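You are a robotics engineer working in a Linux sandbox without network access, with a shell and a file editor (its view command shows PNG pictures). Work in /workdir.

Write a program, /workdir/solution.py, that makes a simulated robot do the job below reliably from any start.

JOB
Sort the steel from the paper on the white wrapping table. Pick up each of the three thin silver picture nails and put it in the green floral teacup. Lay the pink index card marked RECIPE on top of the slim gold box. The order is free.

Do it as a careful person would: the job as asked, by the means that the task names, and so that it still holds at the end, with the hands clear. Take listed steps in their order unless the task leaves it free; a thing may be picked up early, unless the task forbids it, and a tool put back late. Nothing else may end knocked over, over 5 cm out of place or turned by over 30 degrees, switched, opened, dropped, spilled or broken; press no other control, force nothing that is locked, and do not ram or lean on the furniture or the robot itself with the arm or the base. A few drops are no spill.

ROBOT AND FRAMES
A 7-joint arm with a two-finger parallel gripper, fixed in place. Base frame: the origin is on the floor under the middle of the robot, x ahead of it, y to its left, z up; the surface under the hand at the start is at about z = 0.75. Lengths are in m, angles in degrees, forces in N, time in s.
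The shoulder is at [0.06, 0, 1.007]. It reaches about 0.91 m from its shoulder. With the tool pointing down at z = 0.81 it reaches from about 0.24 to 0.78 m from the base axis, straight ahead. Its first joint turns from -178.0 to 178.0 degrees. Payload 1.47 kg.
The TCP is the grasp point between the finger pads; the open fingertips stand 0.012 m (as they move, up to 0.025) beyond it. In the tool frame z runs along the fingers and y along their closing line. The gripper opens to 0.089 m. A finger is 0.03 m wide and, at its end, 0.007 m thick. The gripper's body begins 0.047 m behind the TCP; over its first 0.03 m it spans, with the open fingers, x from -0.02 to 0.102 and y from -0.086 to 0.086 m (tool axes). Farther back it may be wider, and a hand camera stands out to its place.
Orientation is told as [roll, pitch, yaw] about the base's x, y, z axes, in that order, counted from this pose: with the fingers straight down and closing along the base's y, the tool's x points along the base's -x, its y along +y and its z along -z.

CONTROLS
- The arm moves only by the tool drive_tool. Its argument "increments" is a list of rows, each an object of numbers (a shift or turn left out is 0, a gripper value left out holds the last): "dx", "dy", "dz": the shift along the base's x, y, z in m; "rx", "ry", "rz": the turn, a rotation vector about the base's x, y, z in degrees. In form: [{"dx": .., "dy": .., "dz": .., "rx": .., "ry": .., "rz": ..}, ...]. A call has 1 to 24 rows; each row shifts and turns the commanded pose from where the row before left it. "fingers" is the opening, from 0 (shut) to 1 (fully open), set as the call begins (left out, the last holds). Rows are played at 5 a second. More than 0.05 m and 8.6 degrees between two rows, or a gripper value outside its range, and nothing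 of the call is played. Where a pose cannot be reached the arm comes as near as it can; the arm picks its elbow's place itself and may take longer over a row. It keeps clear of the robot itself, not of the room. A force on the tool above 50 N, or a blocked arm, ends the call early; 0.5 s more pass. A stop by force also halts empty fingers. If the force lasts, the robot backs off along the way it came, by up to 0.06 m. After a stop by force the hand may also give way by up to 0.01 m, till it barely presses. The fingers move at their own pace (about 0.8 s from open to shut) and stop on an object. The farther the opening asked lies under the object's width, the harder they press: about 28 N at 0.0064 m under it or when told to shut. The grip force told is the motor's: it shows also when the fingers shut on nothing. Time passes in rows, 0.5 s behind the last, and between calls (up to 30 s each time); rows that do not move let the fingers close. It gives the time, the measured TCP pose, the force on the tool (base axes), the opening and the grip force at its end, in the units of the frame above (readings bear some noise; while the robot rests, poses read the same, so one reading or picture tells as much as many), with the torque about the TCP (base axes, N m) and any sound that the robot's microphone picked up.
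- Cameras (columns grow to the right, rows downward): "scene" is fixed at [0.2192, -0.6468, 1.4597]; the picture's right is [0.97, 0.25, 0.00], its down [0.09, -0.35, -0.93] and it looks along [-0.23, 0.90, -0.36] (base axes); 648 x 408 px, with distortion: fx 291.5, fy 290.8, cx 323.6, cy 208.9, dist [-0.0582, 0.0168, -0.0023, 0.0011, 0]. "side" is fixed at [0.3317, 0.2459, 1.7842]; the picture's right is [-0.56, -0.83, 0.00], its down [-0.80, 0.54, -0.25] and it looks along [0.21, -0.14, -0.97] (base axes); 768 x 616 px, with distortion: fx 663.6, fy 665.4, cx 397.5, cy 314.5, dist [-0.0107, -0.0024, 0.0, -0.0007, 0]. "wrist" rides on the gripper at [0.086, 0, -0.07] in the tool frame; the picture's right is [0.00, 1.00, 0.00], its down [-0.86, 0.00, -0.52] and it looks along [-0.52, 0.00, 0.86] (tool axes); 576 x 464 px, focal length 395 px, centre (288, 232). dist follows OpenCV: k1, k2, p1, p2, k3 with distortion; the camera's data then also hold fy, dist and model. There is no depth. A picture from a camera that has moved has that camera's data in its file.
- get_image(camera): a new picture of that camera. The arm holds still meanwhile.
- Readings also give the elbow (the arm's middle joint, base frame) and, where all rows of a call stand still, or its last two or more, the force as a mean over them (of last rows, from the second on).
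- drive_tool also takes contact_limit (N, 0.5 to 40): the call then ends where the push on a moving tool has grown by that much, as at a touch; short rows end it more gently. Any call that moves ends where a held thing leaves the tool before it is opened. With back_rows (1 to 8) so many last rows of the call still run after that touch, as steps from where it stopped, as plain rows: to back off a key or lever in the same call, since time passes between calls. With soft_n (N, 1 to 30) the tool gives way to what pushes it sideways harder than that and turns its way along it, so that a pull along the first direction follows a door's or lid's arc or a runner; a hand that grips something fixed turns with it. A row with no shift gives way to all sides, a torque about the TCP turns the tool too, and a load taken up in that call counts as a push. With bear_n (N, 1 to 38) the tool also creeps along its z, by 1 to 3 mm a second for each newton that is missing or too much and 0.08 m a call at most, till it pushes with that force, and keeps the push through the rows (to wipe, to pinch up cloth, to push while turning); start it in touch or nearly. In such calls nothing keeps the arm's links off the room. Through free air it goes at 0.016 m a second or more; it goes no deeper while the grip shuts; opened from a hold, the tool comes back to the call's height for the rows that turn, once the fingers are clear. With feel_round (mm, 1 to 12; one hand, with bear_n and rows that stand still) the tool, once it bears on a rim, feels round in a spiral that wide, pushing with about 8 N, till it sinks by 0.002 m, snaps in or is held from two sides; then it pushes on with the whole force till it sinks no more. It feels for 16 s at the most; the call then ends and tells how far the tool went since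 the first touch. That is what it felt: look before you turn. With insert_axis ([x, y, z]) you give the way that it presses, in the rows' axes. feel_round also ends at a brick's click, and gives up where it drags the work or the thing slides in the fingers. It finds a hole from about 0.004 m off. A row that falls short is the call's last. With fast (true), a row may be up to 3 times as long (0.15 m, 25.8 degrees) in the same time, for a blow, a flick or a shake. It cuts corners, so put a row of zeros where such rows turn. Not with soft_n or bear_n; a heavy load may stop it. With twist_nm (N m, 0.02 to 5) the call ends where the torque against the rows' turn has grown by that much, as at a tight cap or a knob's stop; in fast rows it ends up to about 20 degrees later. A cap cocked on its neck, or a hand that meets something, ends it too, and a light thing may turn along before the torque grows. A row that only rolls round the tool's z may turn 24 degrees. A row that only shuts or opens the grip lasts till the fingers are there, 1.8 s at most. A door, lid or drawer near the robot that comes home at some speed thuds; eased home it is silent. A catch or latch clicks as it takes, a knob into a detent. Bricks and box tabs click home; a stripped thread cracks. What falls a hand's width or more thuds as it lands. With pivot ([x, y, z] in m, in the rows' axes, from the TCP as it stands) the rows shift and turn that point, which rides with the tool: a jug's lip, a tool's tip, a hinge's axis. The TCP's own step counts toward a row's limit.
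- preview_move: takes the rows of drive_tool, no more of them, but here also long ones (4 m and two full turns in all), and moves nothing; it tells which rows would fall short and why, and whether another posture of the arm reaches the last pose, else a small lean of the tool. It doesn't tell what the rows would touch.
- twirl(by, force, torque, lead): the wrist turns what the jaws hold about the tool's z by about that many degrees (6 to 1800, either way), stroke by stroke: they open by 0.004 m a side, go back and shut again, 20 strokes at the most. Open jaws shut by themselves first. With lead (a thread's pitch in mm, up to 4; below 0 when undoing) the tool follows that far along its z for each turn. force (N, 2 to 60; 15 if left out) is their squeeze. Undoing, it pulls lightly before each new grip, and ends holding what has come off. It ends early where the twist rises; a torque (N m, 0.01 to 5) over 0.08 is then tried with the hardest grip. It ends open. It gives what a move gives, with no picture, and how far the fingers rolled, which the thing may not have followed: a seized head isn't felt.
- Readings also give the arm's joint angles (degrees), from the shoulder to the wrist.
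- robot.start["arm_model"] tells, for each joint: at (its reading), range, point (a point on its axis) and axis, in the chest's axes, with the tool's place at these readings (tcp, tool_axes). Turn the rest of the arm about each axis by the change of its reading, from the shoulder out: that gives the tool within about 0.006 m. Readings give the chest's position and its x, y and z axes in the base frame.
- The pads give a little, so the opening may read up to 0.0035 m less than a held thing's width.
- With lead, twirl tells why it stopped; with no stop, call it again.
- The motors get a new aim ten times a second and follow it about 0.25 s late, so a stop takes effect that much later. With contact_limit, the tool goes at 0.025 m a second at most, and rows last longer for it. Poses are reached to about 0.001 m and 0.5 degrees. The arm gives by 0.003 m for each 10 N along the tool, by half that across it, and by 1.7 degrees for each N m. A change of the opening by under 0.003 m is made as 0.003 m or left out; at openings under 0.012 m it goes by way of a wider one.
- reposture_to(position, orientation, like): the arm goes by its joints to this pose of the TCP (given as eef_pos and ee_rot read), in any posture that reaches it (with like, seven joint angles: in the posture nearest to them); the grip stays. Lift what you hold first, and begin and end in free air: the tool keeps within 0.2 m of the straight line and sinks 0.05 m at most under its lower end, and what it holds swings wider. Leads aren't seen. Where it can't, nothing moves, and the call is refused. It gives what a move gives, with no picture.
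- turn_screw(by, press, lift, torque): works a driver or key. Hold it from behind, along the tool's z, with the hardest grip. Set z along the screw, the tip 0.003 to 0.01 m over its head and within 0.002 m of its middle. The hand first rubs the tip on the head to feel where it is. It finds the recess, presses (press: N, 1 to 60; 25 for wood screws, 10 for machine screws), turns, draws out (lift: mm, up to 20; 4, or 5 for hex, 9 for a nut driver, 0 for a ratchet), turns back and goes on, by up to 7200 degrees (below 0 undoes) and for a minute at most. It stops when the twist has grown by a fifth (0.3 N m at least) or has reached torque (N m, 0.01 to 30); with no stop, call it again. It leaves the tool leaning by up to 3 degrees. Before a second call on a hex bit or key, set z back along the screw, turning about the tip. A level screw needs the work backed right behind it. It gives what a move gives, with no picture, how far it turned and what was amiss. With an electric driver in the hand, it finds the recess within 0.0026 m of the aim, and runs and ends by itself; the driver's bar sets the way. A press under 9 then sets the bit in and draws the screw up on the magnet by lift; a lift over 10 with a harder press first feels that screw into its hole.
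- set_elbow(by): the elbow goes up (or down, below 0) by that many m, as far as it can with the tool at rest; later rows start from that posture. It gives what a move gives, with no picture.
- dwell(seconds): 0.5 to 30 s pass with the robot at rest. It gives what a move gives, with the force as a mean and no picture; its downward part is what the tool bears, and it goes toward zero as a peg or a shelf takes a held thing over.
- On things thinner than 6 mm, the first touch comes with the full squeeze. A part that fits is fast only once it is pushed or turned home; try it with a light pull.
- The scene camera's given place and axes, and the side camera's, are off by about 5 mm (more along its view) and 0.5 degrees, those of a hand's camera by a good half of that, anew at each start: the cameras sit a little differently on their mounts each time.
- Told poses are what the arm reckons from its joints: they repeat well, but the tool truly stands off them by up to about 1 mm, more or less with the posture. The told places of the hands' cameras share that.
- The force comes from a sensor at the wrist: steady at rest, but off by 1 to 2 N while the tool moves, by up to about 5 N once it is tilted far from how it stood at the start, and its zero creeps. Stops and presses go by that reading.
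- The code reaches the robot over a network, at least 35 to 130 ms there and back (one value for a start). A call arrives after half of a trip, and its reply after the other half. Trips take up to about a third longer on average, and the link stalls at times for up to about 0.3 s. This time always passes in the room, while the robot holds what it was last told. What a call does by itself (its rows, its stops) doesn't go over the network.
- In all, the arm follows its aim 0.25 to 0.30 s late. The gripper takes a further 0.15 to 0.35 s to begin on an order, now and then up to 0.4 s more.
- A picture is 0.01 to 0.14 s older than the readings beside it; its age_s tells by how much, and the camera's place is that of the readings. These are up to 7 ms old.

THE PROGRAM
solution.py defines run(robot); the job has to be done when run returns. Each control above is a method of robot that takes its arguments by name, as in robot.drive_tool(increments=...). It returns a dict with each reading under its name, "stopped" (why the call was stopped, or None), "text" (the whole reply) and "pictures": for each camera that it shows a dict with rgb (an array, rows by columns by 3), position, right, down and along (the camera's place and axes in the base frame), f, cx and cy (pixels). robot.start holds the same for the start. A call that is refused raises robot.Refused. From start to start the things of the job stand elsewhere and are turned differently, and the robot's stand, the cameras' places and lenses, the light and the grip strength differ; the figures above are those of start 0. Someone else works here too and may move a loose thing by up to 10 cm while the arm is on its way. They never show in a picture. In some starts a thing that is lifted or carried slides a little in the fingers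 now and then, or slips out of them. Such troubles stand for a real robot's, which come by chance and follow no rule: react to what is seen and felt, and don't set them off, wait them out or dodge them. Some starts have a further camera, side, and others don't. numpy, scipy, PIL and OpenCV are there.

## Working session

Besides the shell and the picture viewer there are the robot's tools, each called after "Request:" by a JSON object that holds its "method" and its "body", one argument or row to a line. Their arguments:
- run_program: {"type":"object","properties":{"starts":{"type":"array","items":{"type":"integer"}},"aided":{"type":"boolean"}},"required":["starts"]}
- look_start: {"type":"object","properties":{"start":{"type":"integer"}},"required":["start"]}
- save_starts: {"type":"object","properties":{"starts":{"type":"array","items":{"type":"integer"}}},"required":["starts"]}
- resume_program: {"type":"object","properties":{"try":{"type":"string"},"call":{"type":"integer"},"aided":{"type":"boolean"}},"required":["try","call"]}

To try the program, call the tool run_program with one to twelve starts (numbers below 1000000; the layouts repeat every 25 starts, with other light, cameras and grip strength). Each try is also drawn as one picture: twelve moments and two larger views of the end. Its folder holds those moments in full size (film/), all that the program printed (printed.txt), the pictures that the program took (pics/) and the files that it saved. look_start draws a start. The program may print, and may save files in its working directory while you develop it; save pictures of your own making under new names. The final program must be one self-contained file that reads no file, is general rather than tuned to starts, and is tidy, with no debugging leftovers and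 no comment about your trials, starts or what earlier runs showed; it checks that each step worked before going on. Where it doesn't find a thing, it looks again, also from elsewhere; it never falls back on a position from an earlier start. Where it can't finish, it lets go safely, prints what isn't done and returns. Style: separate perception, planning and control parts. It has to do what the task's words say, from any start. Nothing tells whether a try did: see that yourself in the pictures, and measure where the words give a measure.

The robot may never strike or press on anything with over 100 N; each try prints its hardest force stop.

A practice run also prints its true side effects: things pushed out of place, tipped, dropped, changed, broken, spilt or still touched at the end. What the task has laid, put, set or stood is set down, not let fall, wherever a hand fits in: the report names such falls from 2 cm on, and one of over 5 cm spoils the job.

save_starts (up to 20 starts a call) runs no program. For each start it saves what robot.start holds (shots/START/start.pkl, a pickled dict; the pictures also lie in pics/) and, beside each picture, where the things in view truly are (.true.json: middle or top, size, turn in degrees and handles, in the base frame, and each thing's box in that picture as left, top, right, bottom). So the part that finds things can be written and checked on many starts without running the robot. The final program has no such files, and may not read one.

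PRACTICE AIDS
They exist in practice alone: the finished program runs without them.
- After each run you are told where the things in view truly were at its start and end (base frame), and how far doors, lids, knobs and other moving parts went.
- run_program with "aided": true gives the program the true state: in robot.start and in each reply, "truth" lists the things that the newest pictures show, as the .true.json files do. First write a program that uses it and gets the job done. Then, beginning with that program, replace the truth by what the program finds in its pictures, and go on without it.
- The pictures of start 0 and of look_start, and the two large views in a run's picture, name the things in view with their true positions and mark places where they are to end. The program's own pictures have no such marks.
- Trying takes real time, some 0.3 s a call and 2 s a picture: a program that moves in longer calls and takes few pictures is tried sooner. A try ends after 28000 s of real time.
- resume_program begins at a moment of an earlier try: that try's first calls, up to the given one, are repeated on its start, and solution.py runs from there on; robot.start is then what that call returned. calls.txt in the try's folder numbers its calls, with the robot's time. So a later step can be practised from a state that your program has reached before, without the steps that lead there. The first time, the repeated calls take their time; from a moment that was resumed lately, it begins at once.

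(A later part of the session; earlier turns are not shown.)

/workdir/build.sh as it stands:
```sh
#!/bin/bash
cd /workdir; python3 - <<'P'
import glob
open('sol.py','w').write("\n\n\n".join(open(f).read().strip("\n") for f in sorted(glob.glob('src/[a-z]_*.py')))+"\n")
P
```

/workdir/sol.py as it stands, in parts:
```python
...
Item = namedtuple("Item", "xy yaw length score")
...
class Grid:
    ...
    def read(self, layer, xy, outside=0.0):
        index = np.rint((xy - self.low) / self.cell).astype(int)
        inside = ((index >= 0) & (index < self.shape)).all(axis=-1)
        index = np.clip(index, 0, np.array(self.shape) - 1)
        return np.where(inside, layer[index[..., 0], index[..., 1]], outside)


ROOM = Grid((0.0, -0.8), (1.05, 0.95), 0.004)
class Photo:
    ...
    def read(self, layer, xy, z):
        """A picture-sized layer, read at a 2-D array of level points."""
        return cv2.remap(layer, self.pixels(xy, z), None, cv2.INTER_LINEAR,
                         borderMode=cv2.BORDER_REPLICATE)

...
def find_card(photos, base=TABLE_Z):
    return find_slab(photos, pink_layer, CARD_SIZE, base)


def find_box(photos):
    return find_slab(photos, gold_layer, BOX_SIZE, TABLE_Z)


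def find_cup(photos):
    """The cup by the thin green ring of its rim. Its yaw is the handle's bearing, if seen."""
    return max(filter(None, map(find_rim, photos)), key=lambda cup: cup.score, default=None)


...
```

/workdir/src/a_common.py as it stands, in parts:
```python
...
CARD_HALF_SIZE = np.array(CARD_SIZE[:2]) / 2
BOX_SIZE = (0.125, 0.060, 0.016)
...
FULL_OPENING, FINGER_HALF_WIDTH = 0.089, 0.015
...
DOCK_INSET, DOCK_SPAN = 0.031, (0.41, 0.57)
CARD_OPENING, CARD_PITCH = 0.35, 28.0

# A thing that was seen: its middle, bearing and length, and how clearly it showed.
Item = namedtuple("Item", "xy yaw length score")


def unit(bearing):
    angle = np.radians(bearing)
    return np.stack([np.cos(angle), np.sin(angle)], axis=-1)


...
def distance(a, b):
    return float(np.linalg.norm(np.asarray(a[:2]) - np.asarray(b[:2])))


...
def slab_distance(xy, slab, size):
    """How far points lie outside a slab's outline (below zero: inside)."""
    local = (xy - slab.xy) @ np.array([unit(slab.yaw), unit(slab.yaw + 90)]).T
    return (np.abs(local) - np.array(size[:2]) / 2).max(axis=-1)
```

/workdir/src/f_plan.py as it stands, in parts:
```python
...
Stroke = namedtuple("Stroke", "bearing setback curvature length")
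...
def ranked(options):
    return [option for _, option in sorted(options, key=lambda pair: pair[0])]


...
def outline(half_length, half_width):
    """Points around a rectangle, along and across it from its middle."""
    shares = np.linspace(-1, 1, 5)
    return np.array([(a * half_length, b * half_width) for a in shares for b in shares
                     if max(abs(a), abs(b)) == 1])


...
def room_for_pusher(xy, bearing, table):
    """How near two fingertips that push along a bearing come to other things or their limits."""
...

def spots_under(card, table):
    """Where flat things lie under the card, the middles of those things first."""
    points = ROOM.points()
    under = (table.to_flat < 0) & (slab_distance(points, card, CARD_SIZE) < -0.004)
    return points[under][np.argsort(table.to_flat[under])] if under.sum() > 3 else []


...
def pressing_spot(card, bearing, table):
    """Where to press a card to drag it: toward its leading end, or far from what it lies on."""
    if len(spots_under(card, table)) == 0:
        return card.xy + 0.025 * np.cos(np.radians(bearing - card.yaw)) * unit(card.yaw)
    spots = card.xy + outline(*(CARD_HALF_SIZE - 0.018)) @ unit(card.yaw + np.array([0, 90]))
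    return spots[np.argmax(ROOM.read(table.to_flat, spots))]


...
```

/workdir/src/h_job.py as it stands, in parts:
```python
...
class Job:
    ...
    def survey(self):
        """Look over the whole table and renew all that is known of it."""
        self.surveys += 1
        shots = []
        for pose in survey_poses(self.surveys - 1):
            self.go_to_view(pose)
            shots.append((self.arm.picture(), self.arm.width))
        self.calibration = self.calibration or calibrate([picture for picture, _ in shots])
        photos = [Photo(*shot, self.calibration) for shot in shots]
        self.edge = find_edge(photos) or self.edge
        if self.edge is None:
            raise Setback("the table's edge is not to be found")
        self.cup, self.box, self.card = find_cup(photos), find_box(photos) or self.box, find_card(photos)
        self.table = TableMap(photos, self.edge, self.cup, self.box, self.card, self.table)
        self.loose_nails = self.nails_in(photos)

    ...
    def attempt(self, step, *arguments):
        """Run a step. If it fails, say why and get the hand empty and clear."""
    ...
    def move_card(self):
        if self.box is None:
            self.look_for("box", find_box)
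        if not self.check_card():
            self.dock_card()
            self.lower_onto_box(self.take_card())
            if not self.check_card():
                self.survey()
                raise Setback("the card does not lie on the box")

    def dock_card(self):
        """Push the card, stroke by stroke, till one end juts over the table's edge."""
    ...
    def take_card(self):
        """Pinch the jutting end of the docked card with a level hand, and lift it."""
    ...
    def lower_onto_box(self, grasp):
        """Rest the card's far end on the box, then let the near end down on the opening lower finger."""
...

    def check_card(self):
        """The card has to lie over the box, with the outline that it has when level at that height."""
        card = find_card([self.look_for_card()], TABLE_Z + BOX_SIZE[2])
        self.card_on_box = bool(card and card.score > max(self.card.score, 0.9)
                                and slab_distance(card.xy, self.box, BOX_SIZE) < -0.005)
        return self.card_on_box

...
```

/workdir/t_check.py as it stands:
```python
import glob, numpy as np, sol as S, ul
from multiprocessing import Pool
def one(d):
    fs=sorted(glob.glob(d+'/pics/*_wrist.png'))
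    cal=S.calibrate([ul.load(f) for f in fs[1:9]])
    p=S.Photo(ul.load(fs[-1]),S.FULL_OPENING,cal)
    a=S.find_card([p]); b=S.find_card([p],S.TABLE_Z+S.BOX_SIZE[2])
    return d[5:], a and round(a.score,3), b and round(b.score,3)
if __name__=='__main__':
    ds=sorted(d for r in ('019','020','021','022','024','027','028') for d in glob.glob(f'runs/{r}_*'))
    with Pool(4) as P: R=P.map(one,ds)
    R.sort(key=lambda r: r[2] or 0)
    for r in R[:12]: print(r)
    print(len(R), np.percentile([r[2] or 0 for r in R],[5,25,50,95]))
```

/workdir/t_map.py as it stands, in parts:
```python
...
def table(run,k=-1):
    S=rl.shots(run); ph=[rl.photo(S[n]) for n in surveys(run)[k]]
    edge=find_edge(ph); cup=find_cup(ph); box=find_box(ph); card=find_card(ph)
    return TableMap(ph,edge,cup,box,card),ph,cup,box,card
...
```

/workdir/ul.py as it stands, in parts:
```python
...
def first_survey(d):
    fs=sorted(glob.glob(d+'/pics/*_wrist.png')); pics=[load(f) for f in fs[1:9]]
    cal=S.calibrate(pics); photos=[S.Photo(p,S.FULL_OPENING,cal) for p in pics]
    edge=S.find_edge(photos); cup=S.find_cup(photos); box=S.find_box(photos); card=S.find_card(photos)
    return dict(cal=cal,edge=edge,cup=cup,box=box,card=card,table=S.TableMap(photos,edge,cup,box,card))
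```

```bash
cd /workdir && ls runs | grep -E '^02[89]' ; cat t_drag.py; for d in runs/029_*263*; do ls $d; cat $d/printed.txt; tail -60 $d/log.txt; done
```

```text
028_start250
028_start252
028_start255
028_start256
028_start258
028_start266
029_start254
029_start256
029_start259
029_start263
029_start265
029_start269
import re,sys
L=open(f'runs/{sys.argv[1]}/log.txt').read().split('\n')
i=next(k for k,l in enumerate(L) if l.startswith('DROP'))
n=0
for l in L[i:]:
    if l.startswith('       T '):
        m=re.findall(r"\('(card| box| pen)', (\[[^\]]*\]), ([-\d.]+), (\d+)\)",l); out='      '+' '.join(f'{a}{b} {c}/{d}' for a,b,c,d in m[:2])
    elif 'contact_limit' in l: out=re.sub(r' q \[.*?\]','',l)[:135]
    elif l.startswith(('> drag','> push','< push','< dock','> check','TRUE','> take')): out=l[:120]
    else: continue
    print(out); n+=1
    if n>int(sys.argv[2]): break
cal.pkl
calls.txt
film
film.png
log.txt
pics
printed.txt
shots.pkl
solution.py
TRUE dropped 0.077 [(' card', [0.781, 0.107, 0.767], 119.0, 0), ('d box', [0.795, 0.043, 0.758], -54.0, 0)]
Setback: harness drop
Setback: the card did not get to the edge
Done: the nails are in the cup and the card lies on the gold box.
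TRUE end [(' card', [0.755, 0.089, 0.766], 112.0, 13), ('d box', [0.799, 0.035, 0.758], -52.0, 0)]
260    pic
< look_for (([0.349, 0.083], 50.0, 0.078, 0.043), ([0.761, 0.09], -62.6, 0.127, 0.935))
> drag []
262    t446 6 {'fingers': 0.25} [0.7324, 0.1263, 0.8218] [0.0, 0.0, -172.0] F [0.2, 0.0, 0.0] w 0.022 q [10, 52, 2, 63, -2, 64, 4]  
263    t449 10 {'contact_limit': 3.0} [0.7313, 0.1264, 0.7868] [0.0, -0.0, -173.0] F [0.3, 0.1, 0.4] w 0.022 q [10, 55, 2, 64, -1, 62, 4] stopped in row 9: the force on the tool changed by as much as was asked; the commanded pose now lies on the ro 
264    t454 22 {'contact_limit': 12} [0.6544, 0.1258, 0.784] [-0.0, -0.0, -172.0] F [0.0, 0.2, 0.2] w 0.022 q [10, 39, 2, 93, -2, 48, 5]  
> look_for ['card']
265    t456 4  [0.6546, 0.1258, 0.8555] [-0.0, -0.0, -172.0] F [0.2, 0.0, -0.1] w 0.022 q [10, 33, 2, 90, -1, 57, 5]  
266    t458 5 {'fingers': 1.0} [0.6516, 0.0827, 0.9159] [-0.0, 31.0, -172.0] F [1.0, -1.6, -0.8] w 0.0888 q [7, 12, 1, 124, -1, 12, 2]  
267    pic
       T [('nail', [0.347, 0.084, 0.765], -176.0, 9), ('acup', [0.357, 0.092, 0.778], 45.0, 0), ('nail', [0.349, 0.083, 0.759], -100.0, 34), ('nail', [0.349, 0.077, 0.783], 78.0, 42), ('card', [0.76, 0.092, 0.766], 116.0, 14), (' box', [0.799, 0.036, 0.758], -52.0, 0), ('oice', [0.76, -0.125, 0.75], None, None), ('lets', [0.79, 0.295, 0.756], 180.0, 0), (' tag', [0.6, 0.35, 0.752], -90.0, 0), ('lets', [0.79, 0.325, 0.756], 180.0, 0), (' tag', [0.71, 0.38, 0.752], -78.0, 0), ('kins', [0.762, -0.251, 0.889], -115.0, 1), (' tag', [0.6, 0.41, 0.752], -84.0, 0), (' ram', [0.88, 0.42, 0.922], None, None)]
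268    t459 3  [0.7011, 0.0794, 1.0251] [-0.0, 31.0, -173.0] F [1.3, -1.6, -1.1] w 0.0888 q [6, 12, 2, 104, 0, 32, 0]  
269    pic
< look_for (([0.349, 0.083], 50.0, 0.078, 0.043), ([0.761, 0.09], -62.9, 0.127, 0.936))
> drag []
271    t463 6 {'fingers': 0.25} [0.7308, 0.126, 0.8214] [0.0, 0.0, -173.0] F [0.0, 0.1, 0.1] w 0.0224 q [10, 52, 2, 64, -2, 64, 4]  
272    t465 10 {'contact_limit': 3.0} [0.7325, 0.1258, 0.787] [0.0, 0.0, -173.0] F [0.4, 0.0, 0.3] w 0.0224 q [10, 55, 2, 64, -2, 61, 4] stopped in row 9: the force on the tool changed by as much as was asked; the commanded pose now lies on the ro 
273    t471 22 {'contact_limit': 12} [0.6548, 0.1261, 0.784] [-0.0, -0.0, -173.0] F [0.4, 0.0, -0.2] w 0.0224 q [10, 39, 2, 93, -2, 48, 5]  
> look_for ['card']
274    t472 4  [0.6545, 0.1263, 0.8556] [-0.0, -0.0, -173.0] F [0.2, 0.0, -0.1] w 0.0224 q [10, 33, 2, 90, -1, 57, 5]  
275    t474 5 {'fingers': 1.0} [0.6514, 0.0823, 0.9163] [-0.0, 31.0, -172.0] F [0.7, -2.0, -0.5] w 0.0888 q [6, 12, 2, 124, -1, 13, 1]  
276    pic
       T [('nail', [0.347, 0.084, 0.765], -176.0, 9), ('acup', [0.357, 0.092, 0.778], 45.0, 0), ('nail', [0.349, 0.083, 0.759], -100.0, 34), ('nail', [0.349, 0.077, 0.783], 78.0, 42), ('card', [0.758, 0.091, 0.766], 115.0, 13), (' box', [0.799, 0.036, 0.758], -52.0, 0), ('oice', [0.76, -0.125, 0.75], None, None), ('lets', [0.79, 0.295, 0.756], 180.0, 0), (' tag', [0.6, 0.35, 0.752], -90.0, 0), ('lets', [0.79, 0.325, 0.756], 180.0, 0), (' tag', [0.71, 0.38, 0.752], -78.0, 0), ('kins', [0.762, -0.251, 0.889], -115.0, 1), (' tag', [0.6, 0.41, 0.752], -84.0, 0), (' ram', [0.88, 0.42, 0.922], None, None)]
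277    t476 3  [0.6981, 0.0788, 1.0254] [0.0, 31.0, -173.0] F [1.1, -1.8, -0.5] w 0.0888 q [5, 12, 2, 105, -1, 33, 0]  
278    pic
< look_for (([0.349, 0.083], 50.0, 0.078, 0.043), ([0.759, 0.089], -63.9, 0.127, 0.937))
> drag []
280    t479 6 {'fingers': 0.25} [0.7214, 0.1215, 0.8214] [0.0, 0.0, -173.0] F [0.3, -0.2, 0.1] w 0.022 q [9, 49, 2, 68, -2, 62, 4]  
281    t481 10 {'contact_limit': 3.0} [0.7219, 0.1216, 0.7861] [0.0, 0.0, -173.0] F [-1.0, -0.5, 3.1] w 0.0224 q [9, 52, 2, 69, -2, 58, 4] stopped in row 9: the force on the tool changed by as much as was asked; the commanded pose now lies on the ro 
282    t487 22 {'contact_limit': 12} [0.6451, 0.1207, 0.7836] [-0.0, 0.0, -173.0] F [0.3, -0.1, -0.1] w 0.022 q [9, 37, 3, 96, -2, 47, 6]  
> look_for ['card']
283    t489 4  [0.6447, 0.1215, 0.8553] [-0.0, 0.0, -173.0] F [0.0, -0.1, 0.1] w 0.0224 q [9, 31, 3, 94, -2, 56, 6]  
284    t490 5 {'fingers': 1.0} [0.6499, 0.0806, 0.917] [0.0, 31.0, -172.0] F [0.9, -1.6, -0.8] w 0.0888 q [5, 12, 2, 125, -1, 12, 1]  
285    pic
       T [('nail', [0.347, 0.084, 0.765], -176.0, 9), ('acup', [0.357, 0.092, 0.778], 45.0, 0), ('nail', [0.349, 0.083, 0.759], -100.0, 34), ('nail', [0.349, 0.077, 0.783], 78.0, 42), ('card', [0.755, 0.089, 0.766], 112.0, 13), (' box', [0.799, 0.036, 0.758], -52.0, 0), ('oice', [0.76, -0.125, 0.75], None, None), ('lets', [0.79, 0.295, 0.756], 180.0, 0), (' tag', [0.6, 0.35, 0.752], -90.0, 0), ('lets', [0.79, 0.325, 0.756], 180.0, 0), (' tag', [0.71, 0.38, 0.752], -78.0, 0), ('kins', [0.762, -0.251, 0.889], -115.0, 1), (' tag', [0.6, 0.41, 0.752], -84.0, 0), (' ram', [0.88, 0.42, 0.922], None, None)]
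286    t492 3  [0.6959, 0.0762, 1.0246] [0.0, 31.0, -173.0] F [0.9, -1.9, -0.4] w 0.0888 q [5, 11, 2, 106, -1, 32, 0]  
287    pic
< look_for (([0.349, 0.083], 50.0, 0.078, 0.043), ([0.756, 0.087], -66.5, 0.127, 0.938))
> drag []
289    t495 6 {'fingers': 0.25} [0.7193, 0.1206, 0.8213] [-0.0, 0.0, -173.0] F [0.3, -0.1, 0.4] w 0.022 q [9, 49, 3, 70, -2, 62, 4]  
290    t498 10 {'contact_limit': 3.0} [0.7196, 0.1203, 0.7858] [0.0, 0.0, -173.0] F [0.0, -0.3, 1.2] w 0.0224 q [9, 52, 2, 70, -2, 58, 5] stopped in row 9: the force on the tool changed by as much as was asked; the commanded pose now lies on the ro 
291    t504 22 {'contact_limit': 12} [0.648, 0.1018, 0.7833] [0.0, 0.0, -173.0] F [0.3, -0.3, 0.2] w 0.022 q [8, 37, 3, 96, -2, 46, 4]  
> look_for ['card']
292    t505 4  [0.6471, 0.1024, 0.8555] [-0.0, -0.0, -173.0] F [0.1, -0.2, -0.1] w 0.022 q [7, 31, 3, 94, -2, 56, 4]  
293    t507 5 {'fingers': 1.0} [0.6505, 0.0667, 0.916] [0.0, 31.0, -173.0] F [0.7, -2.0, -0.5] w 0.0888 q [4, 12, 2, 125, -1, 12, 1]  
294    pic
       T [('nail', [0.347, 0.084, 0.765], -176.0, 9), ('acup', [0.357, 0.092, 0.778], 45.0, 0), ('nail', [0.349, 0.083, 0.759], -100.0, 34), ('nail', [0.349, 0.077, 0.783], 78.0, 42), ('card', [0.755, 0.089, 0.766], 112.0, 13), (' box', [0.799, 0.035, 0.758], -52.0, 0), ('oice', [0.76, -0.125, 0.75], None, None), ('lets', [0.79, 0.295, 0.756], 180.0, 0), (' tag', [0.6, 0.35, 0.752], -90.0, 0), ('lets', [0.79, 0.325, 0.756], 180.0, 0), ('kins', [0.762, -0.251, 0.889], -115.0, 1), (' tag', [0.71, 0.38, 0.752], -78.0, 0), (' tag', [0.6, 0.41, 0.752], -84.0, 0), (' lid', [0.795, -0.315, 0.812], -126.0, 1)]
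295    t508 3  [0.6951, 0.0778, 1.0256] [0.0, 31.0, -173.0] F [0.6, -1.7, -0.8] w 0.0888 q [5, 11, 2, 106, -1, 32, 2]  
296    pic
< look_for (([0.349, 0.083], 50.0, 0.078, 0.043), ([0.756, 0.086], -66.6, 0.127, 0.936))
< dock_card RAISED Setback('the card did not get to the edge')
> recover []
> check_card []
> look_for ['card']
297    t510 2  [0.7005, 0.0794, 0.957] [0.0, 31.0, -173.0] F [0.7, -2.0, 0.0] w 0.0888 q [5, 16, 2, 111, -2, 22, 1]  
298    pic
       T [('nail', [0.347, 0.084, 0.765], -176.0, 9), ('acup', [0.357, 0.092, 0.778], 45.0, 0), ('nail', [0.349, 0.083, 0.759], -100.0, 34), ('nail', [0.349, 0.077, 0.783], 78.0, 42), ('card', [0.755, 0.089, 0.766], 112.0, 13), (' box', [0.799, 0.035, 0.758], -52.0, 0), ('oice', [0.76, -0.125, 0.75], None, None), ('lets', [0.79, 0.295, 0.756], 180.0, 0), ('lets', [0.79, 0.325, 0.756], 180.0, 0), ('kins', [0.762, -0.251, 0.889], -115.0, 1), (' tag', [0.6, 0.35, 0.752], -90.0, 0), (' tag', [0.71, 0.38, 0.752], -78.0, 0), (' ram', [0.88, 0.42, 0.922], None, None), (' tag', [0.6, 0.41, 0.752], -84.0, 0)]
< look_for (([0.349, 0.083], 50.0, 0.078, 0.043), ([0.757, 0.085], -66.8, 0.127, 0.923))
> recover []
TRUE end [(' card', [0.755, 0.089, 0.766], 112.0, 13), ('d box', [0.799, 0.035, 0.758], -52.0, 0)]
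```

```bash
cd /workdir && sed -i "s/'027','028')/'027','028','029')/" t_check.py && time python3 t_check.py; cat devdrop2.py; cat devtail.py; cat src/e_table.py
```

```text
('028_start255', np.float64(0.811), np.float64(0.825))
('029_start263', np.float64(0.921), np.float64(0.948))
('019_start1003', np.float64(0.912), np.float64(0.968))
('028_start266', np.float64(0.88), np.float64(0.968))
('024_start5008', np.float64(0.887), np.float64(0.969))
('027_start5023', np.float64(0.886), np.float64(0.969))
('019_start1004', np.float64(0.892), np.float64(0.97))
('020_start2007', np.float64(0.896), np.float64(0.97))
('020_start2015', np.float64(0.908), np.float64(0.97))
('020_start2016', np.float64(0.91), np.float64(0.97))
('020_start2021', np.float64(0.898), np.float64(0.97))
('021_start3011', np.float64(0.89), np.float64(0.97))
84 [0.969 0.971 0.971 0.972]

# ---- dev harness: let the card go once, short of the box, then recover as usual ----
_wrap(Job, "push_off"); _wrap(Job, "free_card")
def _truth(job, tag):
    r = job.arm.robot.r
    seen = {}
    for cam in ("wrist", "scene", "side"):
        try: T = r.get_image(camera=cam).get("truth") or []
        except r.Refused: continue
        for t in T:
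            if "centre" in t and any(w in t["name"] for w in ("gold", "index")):
                seen[t["name"]] = (t["name"][-5:], t["centre"], t.get("yaw"), t.get("tilt"))
    _log("TRUE", tag, sorted(seen.values())); print("TRUE", tag, sorted(seen.values()))
def run(robot):
    job = Job(_Spy(robot)); job.attempt(job.arm.face_outward); job.attempt(job.survey)
    job.sort_nails()
    rng = np.random.default_rng(int(abs(job.card.xy[0]) * 1e6) % 100000)
    lower = Job.lower_onto_box
    def drop(self, grasp):
        Job.lower_onto_box = lower
        move = card_releases(grasp.middle, self.box, self.table)[0]
        path = self.arm.route_to(raised(move.pose, 0.04), self.table)
        short = rng.uniform(0.0, 0.075) if int(job.box.xy[0] * 1000) > 770 and abs(job.box.xy[1]) < 0.02 else rng.uniform(0.035, 0.085)
        stop = next(i for i, p in enumerate(path) if distance(in_room(p, grasp.middle[None])[0], in_room(path[-1], grasp.middle[None])[0]) <= short)
        self.arm.follow(path[:stop + 1])
        self.arm.release(1.0); self.arm.move(shifted(self.arm.pose, -0.05 * unit(self.arm.pose[3] - 90)), 0.02)
        _log("DROP", short); _truth(self, "dropped %.3f" % short)
        raise Setback("harness drop")
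    Job.lower_onto_box = drop
    job.lay_card(); job.recover(); job.report(); _truth(job, "end"); _pk.dump(tuple(job.calibration), open("cal.pkl", "wb"))


# ---- dev logging ----
import pickle as _pk, time as _time
_LOG = open("log.txt", "w"); _SHOTS = []
def _log(*a): print(*a, file=_LOG, flush=True)
def _r(x, n=3): return np.round(np.array(x, float), n).tolist()
def _item(i): return None if i is None else (_r(i.xy), None if i.yaw is None else round(float(i.yaw), 1), round(float(i.length), 3), round(float(i.score), 3))
class _Spy:
    def __init__(s, r): s.r = r; s.start = r.start; s.Refused = r.Refused; s.n = 0; s.last = r.start
    def __getattr__(s, name):
        def call(**k):
            s.n += 1
            try: r = getattr(s.r, name)(**k)
            except s.r.Refused as e: _log(s.n, name, "REFUSED", e); raise
            if name == "get_image":
                p = dict(r["pictures"]["wrist"]); p.pop("rgb"); _SHOTS.append(dict(n=s.n, width=s.last["gripper_width"], pos=s.last["eef_pos"], rot=s.last["ee_rot"], truth=r.get("truth"), pic=p))
                _pk.dump(_SHOTS, open("shots.pkl", "wb")); _log(s.n, "   pic")
                if "truth" in r and s.last["eef_pos"][2] < 1.0 - .02:
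                    _log("       T", [(t["name"][-4:], t["centre"], t.get("yaw"), t.get("tilt")) for t in r["truth"] if "centre" in t and t["name"][-3:] != "pen"])
            elif name == "preview_move":
                if "fall short" in r["text"]: _log(s.n, "   preview", r["text"][:160])
            else:
                s.last = r; o = {a: b for a, b in k.items() if a in ("fingers", "contact_limit")}
                _log(s.n, "   t%.0f" % r["time"], len(k.get("increments", [])) or name, o or "", r["eef_pos"], _r(r["ee_rot"], 0), "F", r["force"], "w", r["gripper_width"], "q", np.round(r["joint angles"]).astype(int).tolist(), (r["stopped"] or "")[:110], r.get("sound") or r.get("sounds") or "")
            return r
        return call
def _wrap(cls, name, after=None):
    f = getattr(cls, name)
    def g(self, *a, **k):
        _log(">", name, [_item(x) if isinstance(x, Item) else (_r(x) if isinstance(x, Stroke) else x) for x in a if isinstance(x, (Item, str, Stroke))])
        try: r = f(self, *a, **k)
        except Exception as e: _log("<", name, "RAISED", repr(e)); raise
        if after: _log("<", name, after(self, r))
        return r
    setattr(cls, name, g)
_wrap(Job, "survey", lambda j, r: dict(cup=_item(j.cup), box=_item(j.box), card=_item(j.card), edge=_item(j.edge), nails=[_item(n) for n in j.loose_nails], cal=_r(j.calibration.shift, 4)))
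_wrap(Job, "look_for", lambda j, r: (_item(j.cup), _item(j.card)))
_wrap(Job, "look_for_nail", lambda j, r: _item(r))
_wrap(Job, "pick_nail", lambda j, r: (_r(r.pose), r.opening, _r(r.middle)))
_wrap(Job, "take_card", lambda j, r: (_r(r.pose), _r(r.middle)))
_wrap(Job, "box_in_place", lambda j, r: (r, _item(j.box)))
_wrap(Job, "lower_onto_box", lambda j, r: _item(j.box))
for _n in ("lower_into_cup", "push", "drag", "check_card", "recover", "dock_card"): _wrap(Job, _n)
def run(robot):
    job = Job(_Spy(robot)); job.do(); job.report(); _pk.dump(tuple(job.calibration), open("cal.pkl", "wb"))


def bare_layer(photo):
    """The open table top, with the card on it: the main stretch that has its colour."""
    red, blue, light = photo.tints(1.2)
    broad_red, broad_blue, broad_light = (
        cv2.medianBlur(np.uint8(np.clip(layer * scale + 128, 0, 255)), 9) / scale - 128 / scale
        for layer, scale in ((red, 250), (blue, 250), (light, 60)))
    plain = ((np.abs(red) < 0.2) & (np.abs(broad_red) < 0.08) & (broad_blue > -0.2) & (broad_blue < 0.1)
             & (broad_light > -0.9))
    plain = np.uint8(plain) | cv2.dilate(np.uint8(pink_layer(photo)), disc(4))
    labels, _ = ndimage.label(plain & photo.clear)
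    nearness = np.indices(labels.shape)[0].ravel() ** 2.0
    stretch = labels == 1 + np.argmax(np.bincount(labels.ravel(), nearness, minlength=2)[1:])
    holes, _ = ndimage.label(~stretch)
    speck = photo.pixels_across(0.018) ** 2
    return np.float32(stretch | (np.bincount(holes.ravel()) < speck)[holes])


def floor_layer(photo):
    """The orange-brown of the floor, which the flat tags on the table share."""
    red, blue, _ = photo.tints(1.2)
    return cv2.morphologyEx(np.float32((red > 0.12) & (blue < -0.25)), cv2.MORPH_OPEN, disc(5))


def cream_layer(photo):
    """Cream paper: yellower than the table top, and brighter than a warm shadow."""
    _, blue, light = photo.tints(2.5)
    return np.float32(opened((blue < -0.055) & (light > -0.17), 8))


def bulky_layer(photo, bare):
    """Large things. Their tops may be as white as the table, so each fills its convex hull."""
    low = np.max([floor_layer(photo), gold_layer(photo), opened(pink_layer(photo), 10)], axis=0)
    things = np.uint8((bare < 0.5) | (photo.tints(0.6)[0] > 0.2))
    things &= photo.clear & (cv2.dilate(low, disc(9)) < 0.5)
    labels, count = ndimage.label(cv2.dilate(things, disc(int(photo.pixels_across(0.01)))))
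    hulls = np.zeros_like(bare)
    for label in range(1, count + 1):
        hull = cv2.convexHull(cv2.findNonZero(things & (labels == label)))
        if cv2.contourArea(hull) > photo.pixels_across(0.13) ** 2:
            cv2.fillConvexPoly(hulls, hull, 1)
    return hulls


def find_edge(photos):
    """The table's near edge to the left of the robot; its yaw points into the table."""
    grid = Grid((0.05, 0.3), (0.4, 0.66), 0.002)
    points, marks = grid.points(), []
    for photo in photos:
        bare = (photo.read(bare_layer(photo), points, TABLE_Z) > 0.5)
        seen = photo.sees(points, TABLE_Z)
        windows = np.lib.stride_tricks.sliding_window_view(np.where(seen, bare, 2), 24, axis=0)
        steps = np.argwhere((windows == np.repeat([0, 1], 12)).all(axis=-1))
        marks.extend(grid.place(steps + [11.5, 0]))
    if len(marks) < 30:
        return None
    x, y = np.array(marks).T
    slope = stats.theilslopes(x, y)[0]
    middle = np.array([np.median(x - slope * (y - y.mean())), y.mean()])
    return Item(middle, -np.degrees(np.arctan(slope)), np.ptp(y), len(marks))


def signed_distance(mask):
    inside, outside = (cv2.distanceTransform(np.uint8(m), cv2.DIST_L2, 5) for m in (mask, ~mask))
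    return np.clip(np.where(mask, 0.5 - inside, outside - 0.5) * ROOM.cell, -1, 1)


def clearance_over(distances, height, points):
    return np.maximum(ROOM.read(distances, points[..., :2], 1.0), points[..., 2] - TABLE_Z - height)


class TableMap:
    """How far each spot is from the things on the table: flat and tall ones, cup and card.

    A spot that no picture shows, or that the card hides, stays as on the earlier map.
    A spot that was never seen counts as tall.
    """

    def __init__(self, photos, edge, cup, box, card, earlier=None):
        self.edge, self.cup = edge, earlier and earlier.cup
        self.set_card(card)
        points = ROOM.points()
        on_top = self.inset(points) > 0.012
        hidden = (self.to_card < 0.008) & (earlier is not None)
        known, bare, bulky, near_cup = (np.zeros(ROOM.shape, bool) for _ in range(4))
        for photo in photos:
            in_view = photo.sees(points, TABLE_Z) & on_top & ~hidden
            seen = in_view & ~behind_cup(photo, cup, points, 0.012)
            top = bare_layer(photo)
            layers = top, floor_layer(photo), cream_layer(photo), bulky_layer(photo, top)
            plain, brown, cream, large = (photo.read(layer, points, TABLE_Z) > 0.5 for layer in layers)
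            known |= seen
            near_cup |= in_view & ~seen
            bare |= seen & plain & ~cream & ~large
            bulky |= seen & (large | opened(~plain & ~brown, 2))
        self.unseen = on_top & ~known & ~near_cup
        if earlier:
            bare |= ~known & (earlier.to_flat > 0)
            bulky |= ~known & earlier.tall
            self.unseen &= earlier.unseen
        flat = opened(on_top & ~bare & (bulky | ~near_cup), 1)
        off_box = slab_distance(points, box, BOX_SIZE) > 0.015 if box else on_top
        labels, _ = ndimage.label(closed(opened(bulky & off_box, 2), 6))
        self.tall = closed(np.isin(labels, labels[opened(bulky & off_box, 10)]) & (labels > 0), 10) & off_box
        tall = self.tall | (signed_distance(opened(self.unseen, 10)) < -0.02)
        self.to_flat, self.to_tall = signed_distance(flat | tall), signed_distance(tall)
        self.to_cup = np.ones(ROOM.shape)
        if cup or self.cup:
            self.set_cup(cup or self.cup)

    def set_card(self, card):
        self.to_card = slab_distance(ROOM.points(), card, CARD_SIZE) if card else np.ones(ROOM.shape)

    def set_cup(self, cup):
        if cup.yaw is None and self.cup and distance(cup.xy, self.cup.xy) < 0.008:
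            cup = cup._replace(yaw=self.cup.yaw)
        self.cup = cup
        offset = ROOM.points() - cup.xy
        if cup.yaw is None:
            self.to_cup = np.linalg.norm(offset, axis=-1) - CUP_HANDLE_REACH
        else:
            along = np.clip(offset @ unit(cup.yaw), 0, CUP_HANDLE_REACH - 0.005)
            to_handle = np.linalg.norm(offset - along[..., None] * unit(cup.yaw), axis=-1) - 0.006
            self.to_cup = np.minimum(np.linalg.norm(offset, axis=-1) - CUP_RADIUS - 0.002, to_handle)

    def inset(self, xy):
        return inset(xy, self.edge)

    def cup_clearance(self, points):
        return clearance_over(self.to_cup, CUP_HEIGHT, points)

    def clearance(self, points, with_cup=True):
        """How far points of the room are from the nearest thing."""
        room = np.minimum(clearance_over(self.to_flat, FLAT_HEIGHT, points),
                          clearance_over(self.to_tall, TALL_HEIGHT, points))
        return np.minimum(room, self.cup_clearance(points)) if with_cup else room
real	1m20.253s
user	2m37.584s
sys	0m0.944s
```

```bash
cd /workdir && cat ed.py && python3 - <<'EOF'
import re
def sub(f,a,b):
    s=open(f).read(); assert s.count(a)==1,(f,a,s.count(a)); open(f,'w').write(s.replace(a,b))
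sub('src/a_common.py','''CARD_OPENING, CARD_PITCH = 0.35, 28.0
''','''CARD_OPENING, CARD_PITCH = 0.35, 28.0

# The share by which a level card fills its outline, when that is drawn at the right height.
LEVEL_FIT = 0.958
''')
sub('src/f_plan.py','''def spots_under(card, table):''','''def card_outline(card, margin=0.0):
    """Points around a card, a margin inside its edges."""
    return card.xy + outline(*(CARD_HALF_SIZE - margin)) @ unit(card.yaw + np.array([0, 90]))


def overlaps(card, box):
    return bool(card and box and slab_distance(card_outline(card), box, BOX_SIZE).min() < -0.004)


def stroke_onto_box(card, box, table):
    """A straight push that brings a card, which lies partly on the box, nearer to its middle; or None."""
    def miss(xy):
        return slab_distance(xy, box, BOX_SIZE) + 0.3 * np.linalg.norm(xy - box.xy, axis=-1)

    options, lengths = [(miss(card.xy) - 0.004, None)], np.arange(0, 0.12, 0.003)
    for side in range(4):
        bearing, setback = card.yaw + 90 * side, CARD_HALF_SIZE[side % 2]
        shifts = lengths[:, None] * unit(bearing)
        pusher = card.xy + shifts - (setback + FINGER_HALF_WIDTH) * unit(bearing)
        room = ROOM.read(table.to_tall, card_outline(card) + shifts[:, None]).min(axis=1)
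        possible = (room_for_pusher(pusher, bearing, table) > 0) & (room > min(0.004, room[0] - 0.002))
        options += [(miss(card.xy + length * unit(bearing)) + 0.1 * length, Stroke(bearing, setback, 0.0, length))
                    for length in lengths[np.logical_and.accumulate(possible)]]
    return ranked(options)[0]


def spots_under(card, table):''')
sub('src/f_plan.py','''    spots = card.xy + outline(*(CARD_HALF_SIZE - 0.018)) @ unit(card.yaw + np.array([0, 90]))
''','''    spots = card_outline(card, 0.018)
''')
sub('src/h_job.py','''        self.cup, self.box, self.card = find_cup(photos), find_box(photos) or self.box, find_card(photos)
''','''        self.cup, self.card = find_cup(photos), find_card(photos)
        if not overlaps(self.card, self.box):
            self.box = find_box(photos) or self.box
''')
sub('src/h_job.py','''        if not self.check_card():
            self.dock_card()
            self.lower_onto_box(self.take_card())
            if not self.check_card():
''','''        if not self.settle_card():
            self.dock_card()
            self.lower_onto_box(self.take_card())
            if not self.settle_card():
''')
sub('src/h_job.py','''    def check_card(self):''','''    def settle_card(self):
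        """Tells whether the card lies on the box. One that lies only partly on it is pushed farther on."""
        self.check_card()
        for _ in range(3):
            if self.card_on_box and distance(self.card.xy, self.box.xy) < 0.028:
                break
            off_the_table = self.card.score < LEVEL_FIT and overlaps(self.card, self.box)
            stroke = stroke_onto_box(self.card, self.box, self.table) if off_the_table else None
            if stroke is None:
                break
            self.attempt(self.push, stroke)
            self.check_card()
        return self.card_on_box

    def check_card(self):''')
sub('src/h_job.py','max(self.card.score, 0.9)','max(self.card.score, LEVEL_FIT)')
EOF
./build.sh; python3 lint.py; cat ul.py; cat rl.py
```

```text
def sub(f,a,b,n=1):
    s=open(f).read(); assert s.count(a)>=1,(f,a); assert n!=1 or s.count(a)==1,(f,a,s.count(a)); open(f,'w').write(s.replace(a,b))
def between(f,a,b,new):
    s=open(f).read(); i=s.index(a); j=s.index(b,i+len(a)) if b else len(s); open(f,'w').write(s[:i]+new+s[j:])
A,B,C,D,T,F,G,H=[f'src/{x}.py' for x in 'a_common b_photo c_nails d_things e_table f_plan g_control h_job'.split()]
lines 1633 over110 1
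1001 114         options += [(miss(card.xy + length * unit(bearing)) + 0.1 * length, Stroke(bearing, setback, 0.0, length))
[]
"""pictures of unaided runs"""
import json, cv2, numpy as np, glob, sol as S
def load(f):
    d=dict(json.load(open(f.replace('.png','.json')))); d['rgb']=cv2.imread(f)[...,::-1].copy(); return d
def first_survey(d):
    fs=sorted(glob.glob(d+'/pics/*_wrist.png')); pics=[load(f) for f in fs[1:9]]
    cal=S.calibrate(pics); photos=[S.Photo(p,S.FULL_OPENING,cal) for p in pics]
    edge=S.find_edge(photos); cup=S.find_cup(photos); box=S.find_box(photos); card=S.find_card(photos)
    return dict(cal=cal,edge=edge,cup=cup,box=box,card=card,table=S.TableMap(photos,edge,cup,box,card))
"""load the pictures that a dev run took"""
import pickle, glob, numpy as np, cv2, sol, devlib
def shots(d):
    d=glob.glob(f'/workdir/runs/{d}*')[0]
    S=pickle.load(open(f'{d}/shots.pkl','rb'))
    try: cal=sol.Calibration(*pickle.load(open(f'{d}/cal.pkl','rb')))
    except FileNotFoundError: cal=sol.UNCALIBRATED
    files=sorted(glob.glob(f'{d}/pics/*_wrist.png'))[-len(S):]
    out={}
    for s,f in zip(S,files):
        s['file']=f; s['cal']=cal; out[s['n']]=s
    return out
def rgb(s): return cv2.imread(s['file'])[...,::-1].copy()
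def photo(s):
    p=dict(s['pic']); p['rgb']=rgb(s); q=sol.Photo(p,s['width'],s['cal']); q.rgb=p['rgb']; return q
def show(d,ns,name='view/a.png',cols=3):
    S=shots(d); devlib.sheet([rgb(S[n]) for n in ns],cols,name,ns)
```

```bash
cd /workdir && python3 - <<'EOF'
from ed import *
sub(F,'''        options += [(miss(card.xy + length * unit(bearing)) + 0.1 * length, Stroke(bearing, setback, 0.0, length))
                    for length in lengths[np.logical_and.accumulate(possible)]]
''','''        costs = miss(card.xy + shifts) + 0.1 * lengths
        options += [(costs[step], Stroke(bearing, setback, 0.0, lengths[step]))
                    for step in np.flatnonzero(np.logical_and.accumulate(possible))]
''')
EOF
./build.sh; python3 lint.py; grep -H "TRUE dropped" runs/02[89]*/printed.txt | cut -c1-200
cat > t_onto.py <<'EOF'
import glob, re, ast, numpy as np, sol as S, ul, pickle, os
from multiprocessing import Pool
def one(d):
    R=ul.first_survey(d)
    l=[x for x in open(d+'/printed.txt') if x.startswith('TRUE dropped')][0]
    T=ast.literal_eval(l[l.index('['):])
    c=[t for t in T if t[0]==' card'][0]
    card=S.Item(np.array(c[1][:2]),c[2],.127,.9)
    st=S.stroke_onto_box(card,R['box'],R['table'])
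    end=card.xy+(st.length*S.unit(st.bearing) if st else 0)
    return d[5:],c[1:],np.round(R['box'].xy,3),S.overlaps(card,R['box']),st and np.round(st,3),round(float(S.slab_distance(card.xy,R['box'],S.BOX_SIZE)),3),round(float(S.slab_distance(end,R['box'],S.BOX_SIZE)),3),round(S.distance(end,R['box'].xy),3), round(R['card'].score,3)
if __name__=='__main__':
    with Pool(4) as P:
        for r in P.map(one,sorted(glob.glob('runs/02[89]_*'))): print(*r)
EOF
python3 t_onto.py; grep -h "^< look_for" runs/029_start254/log.txt | tail -14 | cut -c1-140
```

```text
lines 1634 over110 0
[]
runs/028_start250/printed.txt:TRUE dropped 0.015 [(' card', [0.776, 0.083, 0.767], -54.0, 0), ('d box', [0.795, 0.043, 0.758], -54.0, 0)]
runs/028_start252/printed.txt:TRUE dropped 0.068 [(' card', [0.711, 0.241, 0.761], 129.0, 10), ('d box', [0.745, 0.143, 0.758], -54.0, 0)]
runs/028_start255/printed.txt:TRUE dropped 0.001 [(' card', [0.731, 0.018, 0.803], -69.0, 145), ('d box', [0.745, 0.043, 0.758], -54.0, 0)]
runs/028_start256/printed.txt:TRUE dropped 0.022 [(' card', [0.817, 0.079, 0.761], -86.0, 10), ('d box', [0.795, -0.008, 0.758], -54.0, 0)]
runs/028_start258/printed.txt:TRUE dropped 0.019 [(' card', [0.729, 0.043, 0.767], 126.0, 0), ('d box', [0.745, -0.007, 0.758], -54.0, 0)]
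runs/028_start266/printed.txt:TRUE dropped 0.010 [(' card', [0.756, 0.118, 0.767], 142.0, 0), ('d box', [0.795, 0.093, 0.758], -54.0, 0)]
runs/029_start254/printed.txt:TRUE dropped 0.026 [(' card', [0.779, 0.039, 0.767], 126.0, 0), ('d box', [0.795, -0.007, 0.758], -54.0, 0)]
runs/029_start256/printed.txt:TRUE dropped 0.047 [(' card', [0.769, 0.058, 0.766], -53.0, 15), ('d box', [0.795, -0.007, 0.758], -54.0, 0)]
runs/029_start263/printed.txt:TRUE dropped 0.077 [(' card', [0.781, 0.107, 0.767], 119.0, 0), ('d box', [0.795, 0.043, 0.758], -54.0, 0)]
runs/029_start265/printed.txt:TRUE dropped 0.051 [(' card', [0.771, 0.213, 0.765], 129.0, 14), ('d box', [0.795, 0.143, 0.758], -54.0, 0)]
runs/029_start269/printed.txt:TRUE dropped 0.053 [(' card', [0.768, 0.159, 0.766], -53.0, 14), ('d box', [0.795, 0.093, 0.758], -54.0, 0)]
< look_for_nail ([0.445, 0.359], -47.2, 0.044, 0.091)
< look_for (([0.42, -0.026], 210.0, 0.078, 0.067), ([0.298, 0.258], 5.1, 0.127, 0.956))
< look_for (([0.42, -0.026], 210.0, 0.078, 0.07), ([0.298, 0.258], 5.1, 0.127, 0.956))
< look_for_nail ([0.479, 0.101], -68.2, 0.053, 0.095)
< look_for (([0.421, -0.026], 210.0, 0.078, 0.066), ([0.298, 0.258], 5.1, 0.127, 0.956))
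< look_for (([0.421, -0.026], 210.0, 0.078, 0.069), ([0.298, 0.258], 5.1, 0.127, 0.956))
< look_for_nail ([0.569, 0.114], -56.3, 0.078, 0.081)
< look_for (([0.42, -0.027], 210.0, 0.078, 0.067), ([0.298, 0.258], 5.1, 0.127, 0.956))
< look_for (([0.421, -0.026], 205.0, 0.078, 0.069), ([0.298, 0.258], 5.1, 0.127, 0.956))
< look_for (([0.42, -0.025], None, 0.078, 0.064), ([0.299, 0.259], 5.1, 0.127, 0.972))
< look_for (([0.42, -0.025], None, 0.078, 0.064), ([0.311, 0.406], -12.3, 0.127, 0.972))
< look_for (([0.42, -0.025], None, 0.078, 0.064), ([0.264, 0.407], -0.0, 0.127, 0.972))
< look_for (([0.42, -0.025], 210.0, 0.078, 0.069), ([0.78, 0.037], -54.0, 0.127, 0.9))multiprocessing.pool.RemoteTraceback: 
"""
Traceback (most recent call last):
  File "/workdir/t_onto.py", line 5, in one
    l=[x for x in open(d+'/printed.txt') if x.startswith('TRUE dropped')][0]
      ~~~~~~~~~~~~~~~~~~~~~~~~~~~~~~~~~~~~~~~~~~~~~~~~~~~~~~~~~~~~~~~~~~~^^^
IndexError: list index out of range
"""

The above exception was the direct cause of the following exception:

Traceback (most recent call last):
  File "/workdir/t_onto.py", line 14, in <module>
    for r in P.map(one,sorted(glob.glob('runs/02[89]_*'))): print(*r)
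             ~~~~~^^^^^^^^^^^^^^^^^^^^^^^^^^^^^^^^^^^^^^^^
IndexError: list index out of range
```

```bash
cd /workdir && cat runs/029_start259/printed.txt; sed -i "s#sorted(glob.glob('runs/02\[89\]_\*'))#[d for d in sorted(glob.glob('runs/02[89]_*')) if 'TRUE dropped' in open(d+'/printed.txt').read()]#" t_onto.py && python3 t_onto.py
```

```text
Setback: it slipped out of the fingers
Done: the nails are in the cup and the card lies on the gold box.
TRUE end [(' card', [0.792, 0.061, 0.767], 128.0, 0), ('d box', [0.795, 0.043, 0.758], -54.0, 0)]
028_start250 ([0.776, 0.083, 0.767], -54.0, 0) [0.799 0.045] True [-5.4e+01  6.4e-02  0.0e+00  3.9e-02] -0.018 -0.026 0.007 0.966
028_start252 ([0.711, 0.241, 0.761], 129.0, 10) [0.744 0.144] True [3.09e+02 6.40e-02 0.00e+00 7.80e-02] 0.035 0.004 0.04 0.961
028_start255 ([0.731, 0.018, 0.803], -69.0, 145) [0.747 0.042] True None -0.004 -0.004 0.028 0.965
028_start256 ([0.817, 0.079, 0.761], -86.0, 10) [ 0.795 -0.007] True None 0.039 0.039 0.089 0.962
028_start258 ([0.729, 0.043, 0.767], 126.0, 0) [ 0.748 -0.01 ] True [3.06e+02 6.40e-02 0.00e+00 4.80e-02] -0.009 -0.014 0.017 0.966
028_start266 ([0.756, 0.118, 0.767], 142.0, 0) [0.798 0.095] True [3.22e+02 6.40e-02 0.00e+00 4.20e-02] -0.011 -0.022 0.009 0.952
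029_start254 ([0.779, 0.039, 0.767], 126.0, 0) [ 0.794 -0.009] True [3.06e+02 6.40e-02 0.00e+00 4.20e-02] -0.014 -0.014 0.017 0.956
029_start256 ([0.769, 0.058, 0.766], -53.0, 15) [ 0.795 -0.007] True [-53.      0.064   0.      0.06 ] 0.005 -0.011 0.02 0.962
029_start263 ([0.781, 0.107, 0.767], 119.0, 0) [0.795 0.041] True [2.99e+02 6.40e-02 0.00e+00 1.80e-02] -0.001 -0.004 0.051 0.964
029_start265 ([0.771, 0.213, 0.765], 129.0, 14) [0.795 0.141] True None 0.01 0.01 0.076 0.958
029_start269 ([0.768, 0.159, 0.766], -53.0, 14) [0.796 0.091] True [-5.3e+01  6.4e-02  0.0e+00  3.6e-02] 0.008 -0.011 0.04 0.951
```

```bash
cd /workdir && cat sol.py devtail.py devdrop2.py > solution.py && echo '_wrap(Job, "settle_card", lambda j, r: (r, _item(j.card), _item(j.box)))' >> solution.py && python3 -c "import ast;ast.parse(open('solution.py').read())"
```

```text
(no output)
```

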